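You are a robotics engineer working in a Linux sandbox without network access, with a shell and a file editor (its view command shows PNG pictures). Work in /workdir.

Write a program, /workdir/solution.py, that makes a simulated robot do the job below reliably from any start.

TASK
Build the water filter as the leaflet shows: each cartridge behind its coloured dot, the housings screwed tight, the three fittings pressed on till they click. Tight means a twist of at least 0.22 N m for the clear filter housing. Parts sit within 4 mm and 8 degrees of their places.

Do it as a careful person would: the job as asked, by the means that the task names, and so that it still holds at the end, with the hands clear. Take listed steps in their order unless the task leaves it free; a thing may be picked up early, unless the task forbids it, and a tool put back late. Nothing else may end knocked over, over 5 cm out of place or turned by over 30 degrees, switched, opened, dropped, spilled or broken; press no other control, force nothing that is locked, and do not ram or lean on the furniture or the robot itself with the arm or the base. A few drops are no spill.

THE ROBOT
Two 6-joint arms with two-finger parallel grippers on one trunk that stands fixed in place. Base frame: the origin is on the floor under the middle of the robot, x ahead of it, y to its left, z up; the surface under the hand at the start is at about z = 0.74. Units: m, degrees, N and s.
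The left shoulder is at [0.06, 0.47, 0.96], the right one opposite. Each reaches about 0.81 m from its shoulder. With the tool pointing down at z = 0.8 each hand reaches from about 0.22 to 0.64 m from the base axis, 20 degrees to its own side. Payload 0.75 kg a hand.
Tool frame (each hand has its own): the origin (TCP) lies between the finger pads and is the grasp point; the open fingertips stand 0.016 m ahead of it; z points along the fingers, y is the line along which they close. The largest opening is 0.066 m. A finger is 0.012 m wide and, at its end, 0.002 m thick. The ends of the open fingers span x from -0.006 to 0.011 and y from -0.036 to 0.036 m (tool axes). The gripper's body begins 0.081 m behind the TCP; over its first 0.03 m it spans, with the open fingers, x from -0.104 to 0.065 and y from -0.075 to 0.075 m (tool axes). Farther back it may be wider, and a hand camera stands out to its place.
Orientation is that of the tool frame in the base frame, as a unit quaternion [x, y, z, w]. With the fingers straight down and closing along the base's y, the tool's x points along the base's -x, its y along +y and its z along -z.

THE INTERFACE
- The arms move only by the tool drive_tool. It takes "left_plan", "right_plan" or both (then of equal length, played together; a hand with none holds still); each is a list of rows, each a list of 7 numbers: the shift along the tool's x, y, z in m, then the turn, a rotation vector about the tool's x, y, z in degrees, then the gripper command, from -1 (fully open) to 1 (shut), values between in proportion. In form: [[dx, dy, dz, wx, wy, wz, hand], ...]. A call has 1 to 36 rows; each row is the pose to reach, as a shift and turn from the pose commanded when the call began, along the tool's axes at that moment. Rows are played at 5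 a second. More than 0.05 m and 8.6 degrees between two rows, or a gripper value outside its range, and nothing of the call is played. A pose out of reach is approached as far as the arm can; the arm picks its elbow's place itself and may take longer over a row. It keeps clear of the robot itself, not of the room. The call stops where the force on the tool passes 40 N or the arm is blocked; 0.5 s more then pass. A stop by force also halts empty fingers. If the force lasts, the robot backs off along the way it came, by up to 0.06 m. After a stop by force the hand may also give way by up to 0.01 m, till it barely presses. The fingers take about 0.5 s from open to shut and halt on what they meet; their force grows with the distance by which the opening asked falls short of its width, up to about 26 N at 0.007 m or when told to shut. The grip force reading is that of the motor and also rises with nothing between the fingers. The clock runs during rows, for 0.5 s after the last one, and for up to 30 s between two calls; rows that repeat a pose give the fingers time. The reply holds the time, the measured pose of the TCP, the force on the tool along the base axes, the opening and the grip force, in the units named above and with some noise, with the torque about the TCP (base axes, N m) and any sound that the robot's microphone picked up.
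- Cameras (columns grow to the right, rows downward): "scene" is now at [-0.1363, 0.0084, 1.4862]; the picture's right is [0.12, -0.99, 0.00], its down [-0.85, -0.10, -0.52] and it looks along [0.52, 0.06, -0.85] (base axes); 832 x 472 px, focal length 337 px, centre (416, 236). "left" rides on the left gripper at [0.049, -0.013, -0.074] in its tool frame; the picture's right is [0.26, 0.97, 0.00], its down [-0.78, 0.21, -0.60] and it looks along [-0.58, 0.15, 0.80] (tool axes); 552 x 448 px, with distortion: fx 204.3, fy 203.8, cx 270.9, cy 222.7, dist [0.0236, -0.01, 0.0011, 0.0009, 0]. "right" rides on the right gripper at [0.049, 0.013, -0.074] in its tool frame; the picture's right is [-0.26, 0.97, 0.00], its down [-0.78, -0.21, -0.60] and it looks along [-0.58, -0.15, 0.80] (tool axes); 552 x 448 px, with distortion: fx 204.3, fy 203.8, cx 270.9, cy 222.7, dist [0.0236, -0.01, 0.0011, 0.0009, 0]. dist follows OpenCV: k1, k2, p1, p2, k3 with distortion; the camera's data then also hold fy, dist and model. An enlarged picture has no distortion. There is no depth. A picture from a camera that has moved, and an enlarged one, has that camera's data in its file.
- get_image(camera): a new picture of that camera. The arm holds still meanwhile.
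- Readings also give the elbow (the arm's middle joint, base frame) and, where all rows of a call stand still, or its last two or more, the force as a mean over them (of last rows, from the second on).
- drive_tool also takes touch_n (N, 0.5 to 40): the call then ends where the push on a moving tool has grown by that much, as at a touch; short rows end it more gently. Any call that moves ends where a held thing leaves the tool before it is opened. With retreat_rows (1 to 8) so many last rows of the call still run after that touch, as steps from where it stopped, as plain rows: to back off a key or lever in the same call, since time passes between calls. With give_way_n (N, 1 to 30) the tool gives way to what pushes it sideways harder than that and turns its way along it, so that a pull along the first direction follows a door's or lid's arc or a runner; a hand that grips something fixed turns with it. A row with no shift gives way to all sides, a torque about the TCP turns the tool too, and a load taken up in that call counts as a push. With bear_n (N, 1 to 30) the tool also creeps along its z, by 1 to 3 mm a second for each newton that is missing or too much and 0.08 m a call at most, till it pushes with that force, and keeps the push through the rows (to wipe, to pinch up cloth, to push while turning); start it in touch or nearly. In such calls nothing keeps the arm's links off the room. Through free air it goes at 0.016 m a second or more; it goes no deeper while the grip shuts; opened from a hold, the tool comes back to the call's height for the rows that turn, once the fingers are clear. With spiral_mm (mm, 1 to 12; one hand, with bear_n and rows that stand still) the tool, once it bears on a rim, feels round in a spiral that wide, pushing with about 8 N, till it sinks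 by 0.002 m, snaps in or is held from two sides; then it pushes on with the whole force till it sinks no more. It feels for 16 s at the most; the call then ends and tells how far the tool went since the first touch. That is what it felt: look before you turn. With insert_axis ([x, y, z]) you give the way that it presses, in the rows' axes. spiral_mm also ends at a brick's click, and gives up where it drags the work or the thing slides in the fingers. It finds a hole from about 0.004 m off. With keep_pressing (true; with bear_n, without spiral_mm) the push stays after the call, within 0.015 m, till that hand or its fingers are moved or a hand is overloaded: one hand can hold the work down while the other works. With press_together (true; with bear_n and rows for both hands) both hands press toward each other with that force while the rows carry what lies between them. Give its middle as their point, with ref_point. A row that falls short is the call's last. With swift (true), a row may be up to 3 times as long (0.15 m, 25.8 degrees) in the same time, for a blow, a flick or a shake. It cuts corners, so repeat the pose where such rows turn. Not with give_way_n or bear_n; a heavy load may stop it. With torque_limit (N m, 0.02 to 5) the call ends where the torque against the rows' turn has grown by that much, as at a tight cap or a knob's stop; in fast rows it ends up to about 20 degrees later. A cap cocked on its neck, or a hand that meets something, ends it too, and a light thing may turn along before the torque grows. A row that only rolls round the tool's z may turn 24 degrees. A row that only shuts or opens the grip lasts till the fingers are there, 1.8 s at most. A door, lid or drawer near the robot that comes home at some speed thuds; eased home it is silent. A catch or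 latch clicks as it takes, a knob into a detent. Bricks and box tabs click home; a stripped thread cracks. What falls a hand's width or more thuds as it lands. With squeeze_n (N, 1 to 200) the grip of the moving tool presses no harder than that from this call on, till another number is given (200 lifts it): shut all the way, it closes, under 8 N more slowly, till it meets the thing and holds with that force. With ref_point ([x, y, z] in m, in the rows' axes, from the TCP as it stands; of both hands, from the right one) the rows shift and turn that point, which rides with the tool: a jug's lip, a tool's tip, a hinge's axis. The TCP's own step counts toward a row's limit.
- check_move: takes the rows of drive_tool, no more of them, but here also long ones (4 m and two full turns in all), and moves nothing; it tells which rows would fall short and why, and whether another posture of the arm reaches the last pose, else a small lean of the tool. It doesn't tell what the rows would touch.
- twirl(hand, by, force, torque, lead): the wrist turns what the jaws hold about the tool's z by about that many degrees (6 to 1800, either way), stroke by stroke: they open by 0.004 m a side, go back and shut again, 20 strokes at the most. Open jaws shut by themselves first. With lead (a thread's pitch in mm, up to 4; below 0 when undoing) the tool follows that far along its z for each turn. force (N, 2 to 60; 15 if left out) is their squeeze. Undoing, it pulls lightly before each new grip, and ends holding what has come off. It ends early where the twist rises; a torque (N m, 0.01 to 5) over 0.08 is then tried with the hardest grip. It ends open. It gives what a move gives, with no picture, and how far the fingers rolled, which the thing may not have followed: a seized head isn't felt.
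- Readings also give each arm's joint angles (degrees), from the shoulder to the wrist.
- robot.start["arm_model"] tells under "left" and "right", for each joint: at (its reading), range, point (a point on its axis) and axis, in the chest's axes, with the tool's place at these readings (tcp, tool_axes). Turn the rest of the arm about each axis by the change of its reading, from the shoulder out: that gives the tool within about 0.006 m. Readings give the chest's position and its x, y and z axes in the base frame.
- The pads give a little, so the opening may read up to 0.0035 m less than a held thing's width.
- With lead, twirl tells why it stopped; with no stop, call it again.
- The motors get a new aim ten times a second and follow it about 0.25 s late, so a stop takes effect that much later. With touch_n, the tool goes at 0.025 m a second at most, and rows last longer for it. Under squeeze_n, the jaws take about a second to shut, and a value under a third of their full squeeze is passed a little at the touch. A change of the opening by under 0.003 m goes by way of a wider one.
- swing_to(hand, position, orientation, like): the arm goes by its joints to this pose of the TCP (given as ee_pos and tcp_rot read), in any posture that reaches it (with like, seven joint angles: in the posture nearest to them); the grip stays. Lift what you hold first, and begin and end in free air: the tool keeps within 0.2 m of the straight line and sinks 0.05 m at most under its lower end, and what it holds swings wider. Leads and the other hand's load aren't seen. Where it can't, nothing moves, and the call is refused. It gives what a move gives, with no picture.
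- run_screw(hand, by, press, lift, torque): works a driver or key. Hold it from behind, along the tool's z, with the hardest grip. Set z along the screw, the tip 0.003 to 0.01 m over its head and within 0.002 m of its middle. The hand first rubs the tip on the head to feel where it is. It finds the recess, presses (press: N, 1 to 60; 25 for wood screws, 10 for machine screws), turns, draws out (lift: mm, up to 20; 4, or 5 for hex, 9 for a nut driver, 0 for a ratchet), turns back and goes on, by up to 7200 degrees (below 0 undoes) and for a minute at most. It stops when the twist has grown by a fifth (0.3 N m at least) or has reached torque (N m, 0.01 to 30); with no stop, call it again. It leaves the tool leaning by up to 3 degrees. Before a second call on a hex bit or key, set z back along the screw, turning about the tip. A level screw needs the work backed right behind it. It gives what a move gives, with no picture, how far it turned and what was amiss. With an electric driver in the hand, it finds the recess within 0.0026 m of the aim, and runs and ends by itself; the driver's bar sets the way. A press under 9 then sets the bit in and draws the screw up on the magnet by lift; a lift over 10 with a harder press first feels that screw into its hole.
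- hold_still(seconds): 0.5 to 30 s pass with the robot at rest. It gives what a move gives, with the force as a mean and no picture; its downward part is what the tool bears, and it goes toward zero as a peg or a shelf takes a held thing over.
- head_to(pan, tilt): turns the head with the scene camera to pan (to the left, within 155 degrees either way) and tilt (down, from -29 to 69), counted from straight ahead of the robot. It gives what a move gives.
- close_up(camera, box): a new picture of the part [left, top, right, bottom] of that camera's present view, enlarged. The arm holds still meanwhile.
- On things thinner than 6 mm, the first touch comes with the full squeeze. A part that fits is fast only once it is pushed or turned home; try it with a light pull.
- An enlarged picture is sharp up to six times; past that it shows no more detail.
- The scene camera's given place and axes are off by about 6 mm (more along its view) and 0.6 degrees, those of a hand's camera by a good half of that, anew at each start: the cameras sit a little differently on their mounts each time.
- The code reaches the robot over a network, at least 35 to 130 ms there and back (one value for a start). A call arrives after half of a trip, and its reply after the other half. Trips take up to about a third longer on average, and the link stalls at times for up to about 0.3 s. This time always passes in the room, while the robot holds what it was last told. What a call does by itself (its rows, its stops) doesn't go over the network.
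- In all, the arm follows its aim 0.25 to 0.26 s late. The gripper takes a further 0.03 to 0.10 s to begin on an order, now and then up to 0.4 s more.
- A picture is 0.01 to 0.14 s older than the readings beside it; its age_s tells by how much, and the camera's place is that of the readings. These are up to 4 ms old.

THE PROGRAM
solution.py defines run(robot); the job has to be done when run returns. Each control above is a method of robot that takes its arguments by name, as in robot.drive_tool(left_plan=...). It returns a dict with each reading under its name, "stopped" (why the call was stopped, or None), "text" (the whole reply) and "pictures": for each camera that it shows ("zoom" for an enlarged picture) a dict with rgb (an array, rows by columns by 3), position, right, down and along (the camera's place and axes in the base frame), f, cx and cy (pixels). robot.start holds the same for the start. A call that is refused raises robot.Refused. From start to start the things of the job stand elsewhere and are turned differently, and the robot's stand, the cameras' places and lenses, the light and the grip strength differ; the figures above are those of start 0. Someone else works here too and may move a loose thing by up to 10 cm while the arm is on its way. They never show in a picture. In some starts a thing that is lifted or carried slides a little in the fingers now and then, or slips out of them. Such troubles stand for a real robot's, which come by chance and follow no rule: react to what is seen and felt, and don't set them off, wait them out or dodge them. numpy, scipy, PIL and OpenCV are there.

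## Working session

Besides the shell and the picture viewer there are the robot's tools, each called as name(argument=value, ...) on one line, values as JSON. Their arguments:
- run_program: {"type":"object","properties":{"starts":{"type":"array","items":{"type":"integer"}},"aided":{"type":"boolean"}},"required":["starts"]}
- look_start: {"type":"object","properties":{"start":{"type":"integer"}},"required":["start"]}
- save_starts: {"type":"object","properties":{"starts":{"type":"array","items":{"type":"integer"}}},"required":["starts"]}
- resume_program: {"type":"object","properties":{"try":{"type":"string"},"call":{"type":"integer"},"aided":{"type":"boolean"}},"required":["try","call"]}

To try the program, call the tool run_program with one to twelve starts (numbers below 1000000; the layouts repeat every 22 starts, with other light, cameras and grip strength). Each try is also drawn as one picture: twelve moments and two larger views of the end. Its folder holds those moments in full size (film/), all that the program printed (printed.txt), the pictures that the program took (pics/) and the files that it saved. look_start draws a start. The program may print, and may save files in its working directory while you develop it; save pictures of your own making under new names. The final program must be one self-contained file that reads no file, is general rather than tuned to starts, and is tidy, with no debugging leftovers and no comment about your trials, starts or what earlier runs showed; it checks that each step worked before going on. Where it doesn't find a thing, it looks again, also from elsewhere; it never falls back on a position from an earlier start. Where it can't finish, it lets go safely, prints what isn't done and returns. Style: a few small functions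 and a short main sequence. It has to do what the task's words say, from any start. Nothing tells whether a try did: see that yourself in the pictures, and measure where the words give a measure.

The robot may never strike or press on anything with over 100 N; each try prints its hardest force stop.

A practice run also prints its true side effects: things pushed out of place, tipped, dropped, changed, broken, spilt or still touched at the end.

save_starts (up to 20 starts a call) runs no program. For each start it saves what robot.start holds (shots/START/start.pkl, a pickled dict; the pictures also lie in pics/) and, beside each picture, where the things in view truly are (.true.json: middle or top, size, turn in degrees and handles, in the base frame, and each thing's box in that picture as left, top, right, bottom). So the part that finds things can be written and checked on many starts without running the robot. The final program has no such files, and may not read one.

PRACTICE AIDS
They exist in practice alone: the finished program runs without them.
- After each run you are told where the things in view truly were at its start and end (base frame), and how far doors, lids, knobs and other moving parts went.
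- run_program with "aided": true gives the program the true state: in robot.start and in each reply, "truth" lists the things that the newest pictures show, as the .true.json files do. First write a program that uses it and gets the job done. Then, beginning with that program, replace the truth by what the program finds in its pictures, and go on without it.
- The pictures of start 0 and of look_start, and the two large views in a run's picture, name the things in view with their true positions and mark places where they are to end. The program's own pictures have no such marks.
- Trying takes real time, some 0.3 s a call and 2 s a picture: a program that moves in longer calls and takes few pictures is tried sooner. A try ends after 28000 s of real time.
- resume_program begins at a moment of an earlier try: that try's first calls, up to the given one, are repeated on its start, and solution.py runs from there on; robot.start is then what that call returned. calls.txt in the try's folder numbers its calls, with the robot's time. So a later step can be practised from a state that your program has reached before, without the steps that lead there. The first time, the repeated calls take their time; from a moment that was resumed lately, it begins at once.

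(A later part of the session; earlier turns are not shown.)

```bash
cd /workdir && cat src/80_handle.py src/90_run.py
```

```text
# ---------------------------------------------------------------- handling parts

TIGHT, PITCH = 0.3, 0.002
ON_THREAD, SCREWED_HOME = 0.0395, 0.034
AWKWARD, NEIGHBOURHOOD = 14, 0.15
RING_STAGES = [(3, radians(2.5)), (3, radians(4)), (10, radians(6))]
SLIDES = [((1, 1, 1), 1.5, 1.5), ((1.5, 1.5, 9), 2, 2), ((8, 8, 10), 12, 12)]
MOST_SLIDE, MOST_TURN, MOST_PULL = radians(12), radians(4.5), 0.012
LEAST_STROKE_TILT, STROKE_RISE = radians(14), 0.108 - HOUSING.grip_height


def seat_pose(seat):
    return (seat.host.pose() if seat.host else np.eye(4)) @ frame(seat.at, UP * (seat.yaw or 0))


def plan(bench, parts, seat):
    """The next move toward filling the seat: straight there, to a spot to be gripped anew, or a neighbour out of the way."""
    goal, own = seat_pose(seat), own_costs(seat.shape)
    sources = {part: bench.station_costs(part, part.stance()) for part in parts}
    target = bench.station_costs(parts[0], goal, seat.clearance + 0.02)

    def last_leg(source):
        return cheapest(carry_costs(source, own, target), bench.arms, None if seat.yaw is None else 0)

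    moves = [Move(*last_leg(sources[part]), part, seat) for part in parts]
    part = min(parts, key=lambda part: (sources[part] + TILTS[:, None]).min())
    if min(move.cost for move in moves) > AWKWARD:
        moves += stopovers(bench, part, lambda _, stop: last_leg(stop)[0] + 4)
    if min(move.cost for move in moves) > 2 * AWKWARD:
        moves = clearings(bench, part, part.foot() if sources[part].min() >= target.min() else goal[:3, 3]) or moves
    return best_move(bench, moves, part)


def plan_righting(bench, part):
    """The next move toward standing a fallen part up: a quarter turn, a handier lie, or a neighbour out of the way."""
    moves = quarter_turns(bench, part)
    if min(move.cost for move in moves) > AWKWARD:
        moves += stopovers(bench, part, lambda _, stop: stop[:, abs(TILTS - np.pi / 4) < 0.1, 0].min() + 8)
    if min(move.cost for move in moves) > 2 * AWKWARD:
        moves = clearings(bench, part, part.foot()) or moves
    return best_move(bench, moves, part)


def best_move(bench, moves, part):
    move = min(moves, key=attrgetter("cost"))
    if not np.isfinite(move.cost):
        bench.refute(part)
        raise Setback(f"no way is found to carry the {part.shape.name}")
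    return move


def quarter_turns(bench, part):
    """The moves that grip a fallen part leaning toward its foot, and put it down leaning the other way."""
    shape, spots, moves = part.shape, free_spots(bench, part), []
    for arm, tilt, spin in product(bench.arms, radians([35, 45, 55, -35, -45, -55]), shape.yaws(30) if shape.round else [0]):
        aside = spin + np.pi * (tilt < 0)
        tool = grasp_poses(part.stance(), shape, [aside], [tilt])[0, 0]
        cost, seat = bench.tool_costs(arm, part, tool[None], 0.05)[0] + ((abs(tilt) - np.pi / 4) / radians(12)) ** 2, None
        if np.isfinite(cost):
            hold = inv(tool) @ part.pose() @ shape.righting(spin)
            after, place = places_to_put(bench, part, shape.righted, arm, hold, spots)[0]
            cost, seat = cost + after, Seat(shape.righted, None, place[:3, 3], yaw_of(place))
        moves.append(Move(cost, Grasp(arm, tilt, aside, spin), part, seat))
    return moves


def places_to_put(bench, part, shape, arm, hold, spots):
    """The costs and poses, handiest first, at which a part that is held like this may be put down."""
    places = np.array([frame(spot, UP * yaw) for spot in spots for yaw in AZIMUTHS])
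    costs = bench.tool_costs(arm, part, places @ inv(hold), 0.05) + 10 * norm(places[:, :3, 3] - part.foot(), axis=1)
    costs += crowding(bench.gap(carried(raised(places, 0.02), shape.hull), [part]).min(1))
    return [(costs[k], places[k]) for k in np.argsort(costs)]


def stopovers(bench, part, cost_after):
    """The moves that put the part down elsewhere on the table."""
    moves, source = [], bench.station_costs(part, part.stance())
    for spot in free_spots(bench, part) if np.isfinite(source).any() else ():
        stop = bench.station_costs(part, frame(spot))
        costs = carry_costs(source, own_costs(part.shape), stop)
        for turn in [None] if part.shape.round else AZIMUTHS[::2]:
            cost, grasp = cheapest(costs, bench.arms, turn)
            pose = frame(spot, UP * grasp.turn)
            if np.isfinite(cost) and bench.gap(apply(raised(pose, 0.02), part.shape.hull), [part]).min() > 0.015:
                cost += cost_after(spot, np.roll(stop, -steps_of(grasp.turn), 2))
                moves.append(Move(cost, grasp, part, Seat(part.shape, None, spot, grasp.turn)))
    return moves


def clearings(bench, part, place):
    """The moves that take the most hindering neighbour away from a place, and not next to other things."""
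    def distance(spot):
        return norm((spot - place)[:2])

    others = [other for other in bench.loose() if other is not part and distance(other.foot()) < NEIGHBOURHOOD]
    for neighbour in sorted(others, key=lambda other: distance(other.foot()) - other.shape.height):
        shunned = [place] * 5 + [thing.foot() for thing in bench.known() if thing is not neighbour]
        moves = stopovers(bench, neighbour, lambda spot, _: 12 * np.exp(-norm((shunned - spot)[:, :2], axis=1) / 0.06).sum())
        moves = [move for move in moves if distance(move.seat.at) > NEIGHBOURHOOD and move.cost < LAST_RESORT]
        if moves:
            return moves


def free_spots(bench, part):
    """The roomiest places to put a part down."""
    spots = bench.spots(0.01, part.shape.radius + 0.015, WELL_WITHIN, [part])
    return peaks(spots, bench.gap(spots + UP * 0.005, [part]) + bench.gap(spots + UP * 0.09, [part]), 0.045, 20, 0)


def pick(bench, part, grasp):
    arm, shape = grasp.arm, part.shape
    back = way_back(tool_pose(0, yaw_of(part.pose()) + grasp.azimuth, grasp.tilt), shape)

    def above(height):
        return frame(back * height) @ grasp_poses(part.stance(), shape, [grasp.azimuth], [grasp.tilt])[0, 0]

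    top, flat = shape.height - shape.grip_height, shape.height < 0.015
    arm.opening = opening_for(shape)
    bench.travel(arm, above(top + 0.045))
    for height, tolerance in ((min(top + 0.012, 0.03), 0.003), (0.004 * flat, 0.0012)):
        if not bench.look_for(arm.camera, part, shape.leeway((2, 2, 0), 0, 6), shape.leeway((6, 6, 0), 0, 10)):
            bench.refute(part)
            raise Setback(f"the {shape.name} is not where it was")
        arm.lower(above(height), PINCH, tolerance, back)
    if flat:
        arm.bear(1)
    arm.grip(0)
    if abs(arm.width + 0.001 - shape.grip_width) > 0.003:
        raise Setback(f"the {shape.name} is not in the fingers")
    nudge = shape.leeway((1, 1, 0.4), 0.7, 3)
    bench.look_for(arm.camera, part, nudge, 3 * nudge)
    part.hand_to(arm)
    arm.lift(0.02, 0.01)


def check_hold(bench, part, picture=None):
    """See how the part lies in the fingers now, as it may have slid."""
    arm, slides = part.carrier, [part.shape.leeway(*spread) for spread in SLIDES]
    if arm.width < part.shape.grip_width - 0.006 or not bench.look_for(arm.camera, part, *slides, picture=picture):
        raise Setback(f"the {part.shape.name} has slipped")


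def look_at_seat(bench, part, seat, scope):
    """In one picture, see the held part and what lies within the scope's points."""
    camera = part.carrier.camera
    picture = camera.picture(np.vstack([apply(part.pose(), part.shape.hull), scope]))
    check_hold(bench, part, picture)
    if norm(difference(part.local(), part.anchor)[3:]) > MOST_SLIDE:
        raise Setback(f"the {part.shape.name} has turned in the fingers")
    if seat.host is not bench.base:
        bench.look_for(camera, seat.host, seat.host.shape.leeway((0.2, 0.2, 0), 0.3, 0), picture=picture)
    return bench.look_for(camera, bench.base, *BASE_SHIFTS, picture=picture)


def press_in(bench, part, seat, place):
    """Press the held part in, as gently as it needs; tells whether it went home."""
    arm = part.carrier

    def home(margin):
        return (part.pose() - seat.host.pose() @ place)[2, 3] < margin

    if seat.shape.name in STUBS:
        return arm.bear(12, spiral_mm=4) or home(0.004) and arm.bear(24)
    if seat.shape is RING:
        for rows, most_lean in RING_STAGES:
            arm.bear(2, rows)
            look_at_seat(bench, part, seat, apply(seat.host.pose() @ place, RING.hull))
            if norm(part.pose()[:2, 2]) > most_lean:
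                return False
        return home(0.008)
    arm.bear(3, 16)
    if not home(seat.entry / 2):
        arm.bear(6, spiral_mm=4)
    return home(max(seat.entry / 2, 0.003))


def way_out(part, goal, attempt):
    """The side toward which to try a part that has caught: the one that was held up, the one it has strayed from, or each in turn."""
    lean, miss = part.pose()[:3, 2] * (1, 1, 0), (part.pose() - goal)[:3, 3] * (1, 1, 0)
    if norm(lean) > radians(2):
        return -lean
    if part.shape is RING and norm(miss) > 0.001:
        return -miss
    return np.array([np.cos(2.4 * attempt), np.sin(2.4 * attempt), 0])


def insert(bench, part, seat, place):
    """Bring the held part over its place and press it in. Where it catches, try again a little aside."""
    arm, aside = part.carrier, np.zeros(3)

    def above(height):
        return frame(UP * height + aside) @ seat.host.pose() @ place @ inv(part.local())

    start, tall = above(seat.clearance + 0.022), seat.clearance > 0.1
    bench.travel(arm, frame(start[:3, 2] * (-0.12, -0.12, 0) * tall) @ start)
    if not look_at_seat(bench, part, seat, apply(bench.base.pose(), BASE.hull)):
        raise Setback("the filter base is not where it was")
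    if tall:
        arm.lower(above(seat.clearance + 0.022))
        arm.lower(above(seat.clearance + 0.006), part.local()[:3, 3], 0.002)
        arm.lower(above(seat.clearance - 0.03))
    for attempt in range(8 if seat.shape is RING else 4):
        arm.lower(above(seat.entry + 0.009), part.local()[:3, 3])
        look_at_seat(bench, part, seat, apply(seat.host.pose() @ place, part.shape.hull))
        arm.lower(above(seat.entry + 0.0035), part.local()[:3, 3], 0.0006 if seat.shape is RING else 0.001)
        if press_in(bench, part, seat, place):
            return
        aside = aside / 2 + 0.0009 * unit(way_out(part, seat.host.pose() @ place, attempt))
        arm.lift(seat.entry, 0.008)
    raise Setback(f"the {part.shape.name} does not go home")


def let_go(arm, part, carrier):
    arm.grip(arm.width + FINGER_ROOM)
    part.hand_to(carrier)
    arm.lift(part.shape.height - part.shape.grip_height + 0.02, 0.008, way_back(arm.pose(), part.shape))


def set_down(bench, part, pose):
    arm = part.carrier
    bench.travel(arm, raised(pose, 0.03) @ inv(part.local()))
    check_hold(bench, part)
    arm.lower(raised(pose, 0.005) @ inv(part.local()), part.local()[:3, 3], 0.003)
    arm.bear(2)
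    foot, yaw = part.pose()[:3, 3], yaw_of(part.pose())
    let_go(arm, part, None)
    part.put(frame((*foot[:2], TABLE), UP * yaw), part.shape.leeway((3, 3, 0), 0, 4))


def check_seat(bench, camera, part, place):
    """See whether a part sits on its place, and take it as seated if so."""
    play, picture = part.shape.leeway((0.7, 0.7, 1), 1, 8), None
    if part.shape is SPOUT:
        picture = close_picture(camera, SPOUT, part.foot())
        turn = yaw_of(aligned(picture, SPOUT, part.foot(), SPOUT.yaws(2))) - yaw_of(part.pose())
        part.anchor = part.anchor @ frame(rotvec=UP * turn)
    if not bench.look_for(camera, part, play, 3 * play, picture=picture):
        return part.forget()
    miss = difference(part.local(), place)
    if norm([*miss[:2], max(miss[2], 0)]) < 0.004 and norm(miss[3:5]) < radians(6) and abs(miss[5]) < MOST_TURN:
        part.put(place, part.shape.leeway((0.4, 0.4, 0.4), 0.4, 0), part.carrier)
        part.seated = True


def mount(bench, part, grasp, seat):
    """Put the held part on its seat, let go, and see that it sits there. The spout's neck shows best from the head."""
    arm, place = grasp.arm, frame(seat.at, UP * ((seat.yaw or 0) + grasp.turn))
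    insert(bench, part, seat, place)
    let_go(arm, part, seat.host)
    part.put(place, np.zeros(6), seat.host)
    if part.shape is SPOUT:
        bench.park()
    camera = bench.head if part.shape is SPOUT else arm.camera
    bench.look_for(camera, bench.base, 2 * BASE_SHIFTS[0], BASE_SHIFTS[1])
    check_seat(bench, camera, part, place)
    if not part.seated:
        raise Setback(f"the {part.shape.name} does not sit right")


def left_on(bench, seat):
    """The part, if any, that has been left on the seat, well or badly."""
    place = frame(seat.at, UP * (seat.yaw or 0))

    def there():
        return [part for part in bench.parts if part.shape is seat.shape and part.carrier is seat.host
                and norm(part.local()[:3, 3] - seat.at) < 0.03]

    for part in [] if there() else bench.missing(seat.shape)[:1]:
        part.put(place, part.shape.leeway((1, 1, 3), 4, 12), seat.host)
        if not shows_well(bench, bench.head.picture(apply(part.pose(), part.shape.hull)), part):
            part.forget()
        elif seat.shape.name not in STUBS:
            check_seat(bench, bench.head, part, place)
    return there()


def plan_strokes(bench, housing, least_tilt):
    """The arm, the tilt and the azimuths, clockwise from above, of the best strokes round a housing."""
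    costs, options = bench.station_costs(housing, frame(housing.foot() + UP * STROKE_RISE), 0.02) + TILTS[:, None] / 0.3, []
    costs[:, TILTS < least_tilt] = np.inf
    for count in range(3, 11):
        window = np.array([np.roll(costs, k, 2) for k in range(count + 1)])
        cost, grasp = cheapest((window.mean(0) + 40 / count)[..., None], bench.arms)
        options.append((cost, grasp.arm, grasp.tilt, grasp.azimuth - AZIMUTHS[:count + 1]))
    cost, *best = min(options, key=lambda option: option[0])
    if not np.isfinite(cost):
        raise Setback("there is no room to turn the housing")
    return best


def stroke(arm, axis, angle, pull):
    """Grip, turn clockwise about the upright axis till the twist is tight, and open; tells the turn and the stop.
    The pull holds the base against the drag of the arm."""
    arm.grip(0)
    start = arm.pose()
    path = [frame(axis + pull * min(3 * share, 1), -UP * angle * share) @ frame(-axis) @ start
            for share in np.linspace(0, 1, int(angle / radians(5)) + 1)[1:]]
    stopped = arm.follow(path, 0.04, torque_limit=TIGHT)
    turned = wrapped(yaw_of(start) - yaw_of(arm.pose()))
    arm.grip(OPEN)
    return turned, stopped


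def screw(bench, housing, attempt):
    arm, tilt, azimuths = plan_strokes(bench, housing, LEAST_STROKE_TILT + radians(10) * (attempt % 3))

    def grips(height):
        return grasp_poses(frame(housing.foot() + UP * (STROKE_RISE + height)), HOUSING, azimuths, [tilt])[0]

    arm.opening = OPEN
    bench.park()
    bench.travel(arm, grips(0.04)[0])
    stalls, home = 0, housing.foot()
    for _ in range(60):
        if not bench.look_for(arm.camera, housing, 1.5 * BASE_SHIFTS[0], BASE_SHIFTS[1], mover=bench.base):
            raise Setback("the housing is not where it was")
        arm.lower(grips(0)[0], PINCH, 0.002)
        pull = (1.5 * (home - housing.foot()) * (1, 1, 0)).clip(-MOST_PULL, MOST_PULL)
        turned, stopped = stroke(arm, housing.foot(), azimuths[0] - azimuths[-1], pull)
        housing.anchor[2, 3] = max(housing.anchor[2, 3] - PITCH * turned / (2 * np.pi), SCREWED_HOME)
        arm.follow(grips(0.022)[max(steps_of(turned + 0.2) - 1, 0)::-1], 0.04)
        stalls = stalls + 1 if stopped and turned < radians(15) else 0
        if stalls == 2:
            bench.look_for(arm.camera, housing, HOUSING.leeway((0, 0, 2), 0, 0))
            if housing.local()[2, 3] < SCREWED_HOME + 0.0025:
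                return housing
    raise Setback("the housing does not come tight")


# ---------------------------------------------------------------- the job

TRIES, SEARCHES = 10, 3


def put_aside(bench, part, rank):
    """Put a held part down on the table, at the handiest place or the next handiest."""
    places = places_to_put(bench, part, part.shape, part.carrier, part.local(), free_spots(bench, part))
    set_down(bench, part, places[5 * rank][1])


def recover(bench):
    """After a setback: put down what is held, and take the hands clear."""
    for arm, attempt in product(bench.arms, range(3)):
        try:
            for part in bench.held(arm):
                if arm.width < part.shape.grip_width - 0.006:
                    part.forget()
                elif attempt < 2:
                    put_aside(bench, part, attempt)
                else:
                    part.forget()
                    for _ in range(3):
                        arm.bear(2, 25)
            if arm.opening < OPEN:
                arm.grip(OPEN)
            bench.park([arm])
        except Setback as trouble:
            print("setback:", trouble)


def persist(bench, step, goal):
    """Repeat a step till it returns the part in its place, with a fresh start after each setback."""
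    for arm in bench.arms:
        arm.mishaps.clear()
    searches = 0
    for attempt in range(TRIES):
        try:
            part = step(bench, goal, attempt)
            if part:
                print(f"done: {step.__name__} the {part.shape.name}")
                return part
        except Setback as trouble:
            print("setback:", trouble)
            searches += isinstance(trouble, Unseen)
            if searches == SEARCHES:
                break
            for arm in bench.arms:
                arm.mishaps += [] if arm.parked() else [arm.pose()[:3, 2]]
            recover(bench)
            bench.base.loosen(BASE_SHIFTS[1])
            if not read_base(bench, bench.head):
                find_base(bench)
    raise Setback(f"could not {step.__name__} the {goal.shape.name}")


def install(bench, seat, attempt):
    """Make one move toward getting a part of the seat's shape onto the seat."""
    left = left_on(bench, seat) if attempt else []
    if left and left[0].seated:
        return left[0]
    parts = left or find(bench, seat.shape)
    standing = [part for part in parts if part.shape is seat.shape]
    _, grasp, part, goal = plan(bench, standing, seat) if standing else plan_righting(bench, parts[0])
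    pick(bench, part, grasp)
    if goal is seat:
        mount(bench, part, grasp, seat)
        return part
    if goal.shape is not part.shape:
        part.regard_as_righted(grasp.turn)
    set_down(bench, part, seat_pose(goal))


def build(bench):
    base, bosses, fill = bench.base, [1, 0, 2], partial(persist, bench, install)
    for k in bosses:
        fill(Seat(RING, base, (*BOSSES[k], 0.028), None, 0.015, 0.027))
    order = cartridge_order(bench)
    cartridges = [fill(Seat(order[k], base, (*BOSSES[k], 0.0435), None, 0.0115, 0.012)) for k in bosses]
    for cartridge in cartridges:
        fill(Seat(CAP, cartridge, (0, 0, 0.0943), None, 0.006, 0.006))
    for k in bosses:
        persist(bench, screw, fill(Seat(HOUSING, base, (*BOSSES[k], ON_THREAD), None, 0.0035, 0.111)))
    for shape, yaw in ((ELBOW, np.pi / 2), (KNOB, None), (SPOUT, -np.pi / 2)):
        fill(Seat(shape, base, (*STUBS[shape.name], 0.028), yaw, 0.012, 0.012))


def run(robot):
    bench = Bench(robot)
    try:
        bench.park()
        find_base(bench)
        for arm in bench.arms:
            calibrate(bench, arm)
        build(bench)
        print("The water filter is built.")
    except Setback as trouble:
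        print("Not done:", trouble)
        print("Still to be fitted:", ", ".join(part.shape.upright.name for part in bench.parts if not part.seated))
    recover(bench)
```

```bash
cd /workdir && ls runs | tail -20; cat mk.sh; grep -E "PLAN|PRINT|BAD|STEP|ENTER|enter" runs/038_start25/log.txt | head -60
```

```text
036_start139
036_start140
036_start143
036_start144
036_start147
036_start148
036_start149
036_start150
037_start22
037_start23
037_start25
037_start26
037_start29
037_start30
037_start45
037_start56
038_start23
038_start25
038_start45
038_start67
#!/bin/sh
cat src/*.py dev/h.py "$@" > solution.py && python3 -m py_compile solution.py
#44 STEP 0 install ring real 41 s
#59 PLAN ring direct right [ 20. 340.  60.] [402.2 -79.9 740. ] pick cost 1.7 of 5.4
#80 PRINT DROP [([0.394, 0.125, 0.743], 0), ([0.446, 0.03, 0.743], 0), ([0.616, -0.131, 0.781], 21)]
#80 PRINT setback: let fall
#82   fit15 scene ring BAD q0.02 n86 chi0.4 [ 0.1  0.1  0.7 -0.2  0.9  0. ]
#92 PRINT SEARCH [('ring', array([ 619.6, -130.2,  777.6]), array([329.6, 115.2]))]
#92 PLAN ring direct right [ 45.  20. 340.] [ 619.6 -130.2  777.6] pick cost 2.8 of 9.3
#226 PRINT setback: the ring does not go home
#231 PRINT call cap
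```

```bash
cd /workdir && cat src/*.py > solution.py && python3 -m py_compile solution.py && rm -rf snap/src_039 && cp -r src snap/src_039 && grep -nE "open\(|pickle|truth|import " solution.py; python3 -m pyflakes solution.py 2>/dev/null | head
```

```text
2:from collections import namedtuple
3:from functools import partial
4:from itertools import permutations, product
5:from operator import attrgetter
7:import cv2
8:import numpy as np
9:from numpy import radians
10:from numpy.linalg import cholesky, inv, norm
11:from scipy.linalg import block_diag
12:from scipy.ndimage import gaussian_filter1d
13:from scipy.spatial.transform import Rotation
```

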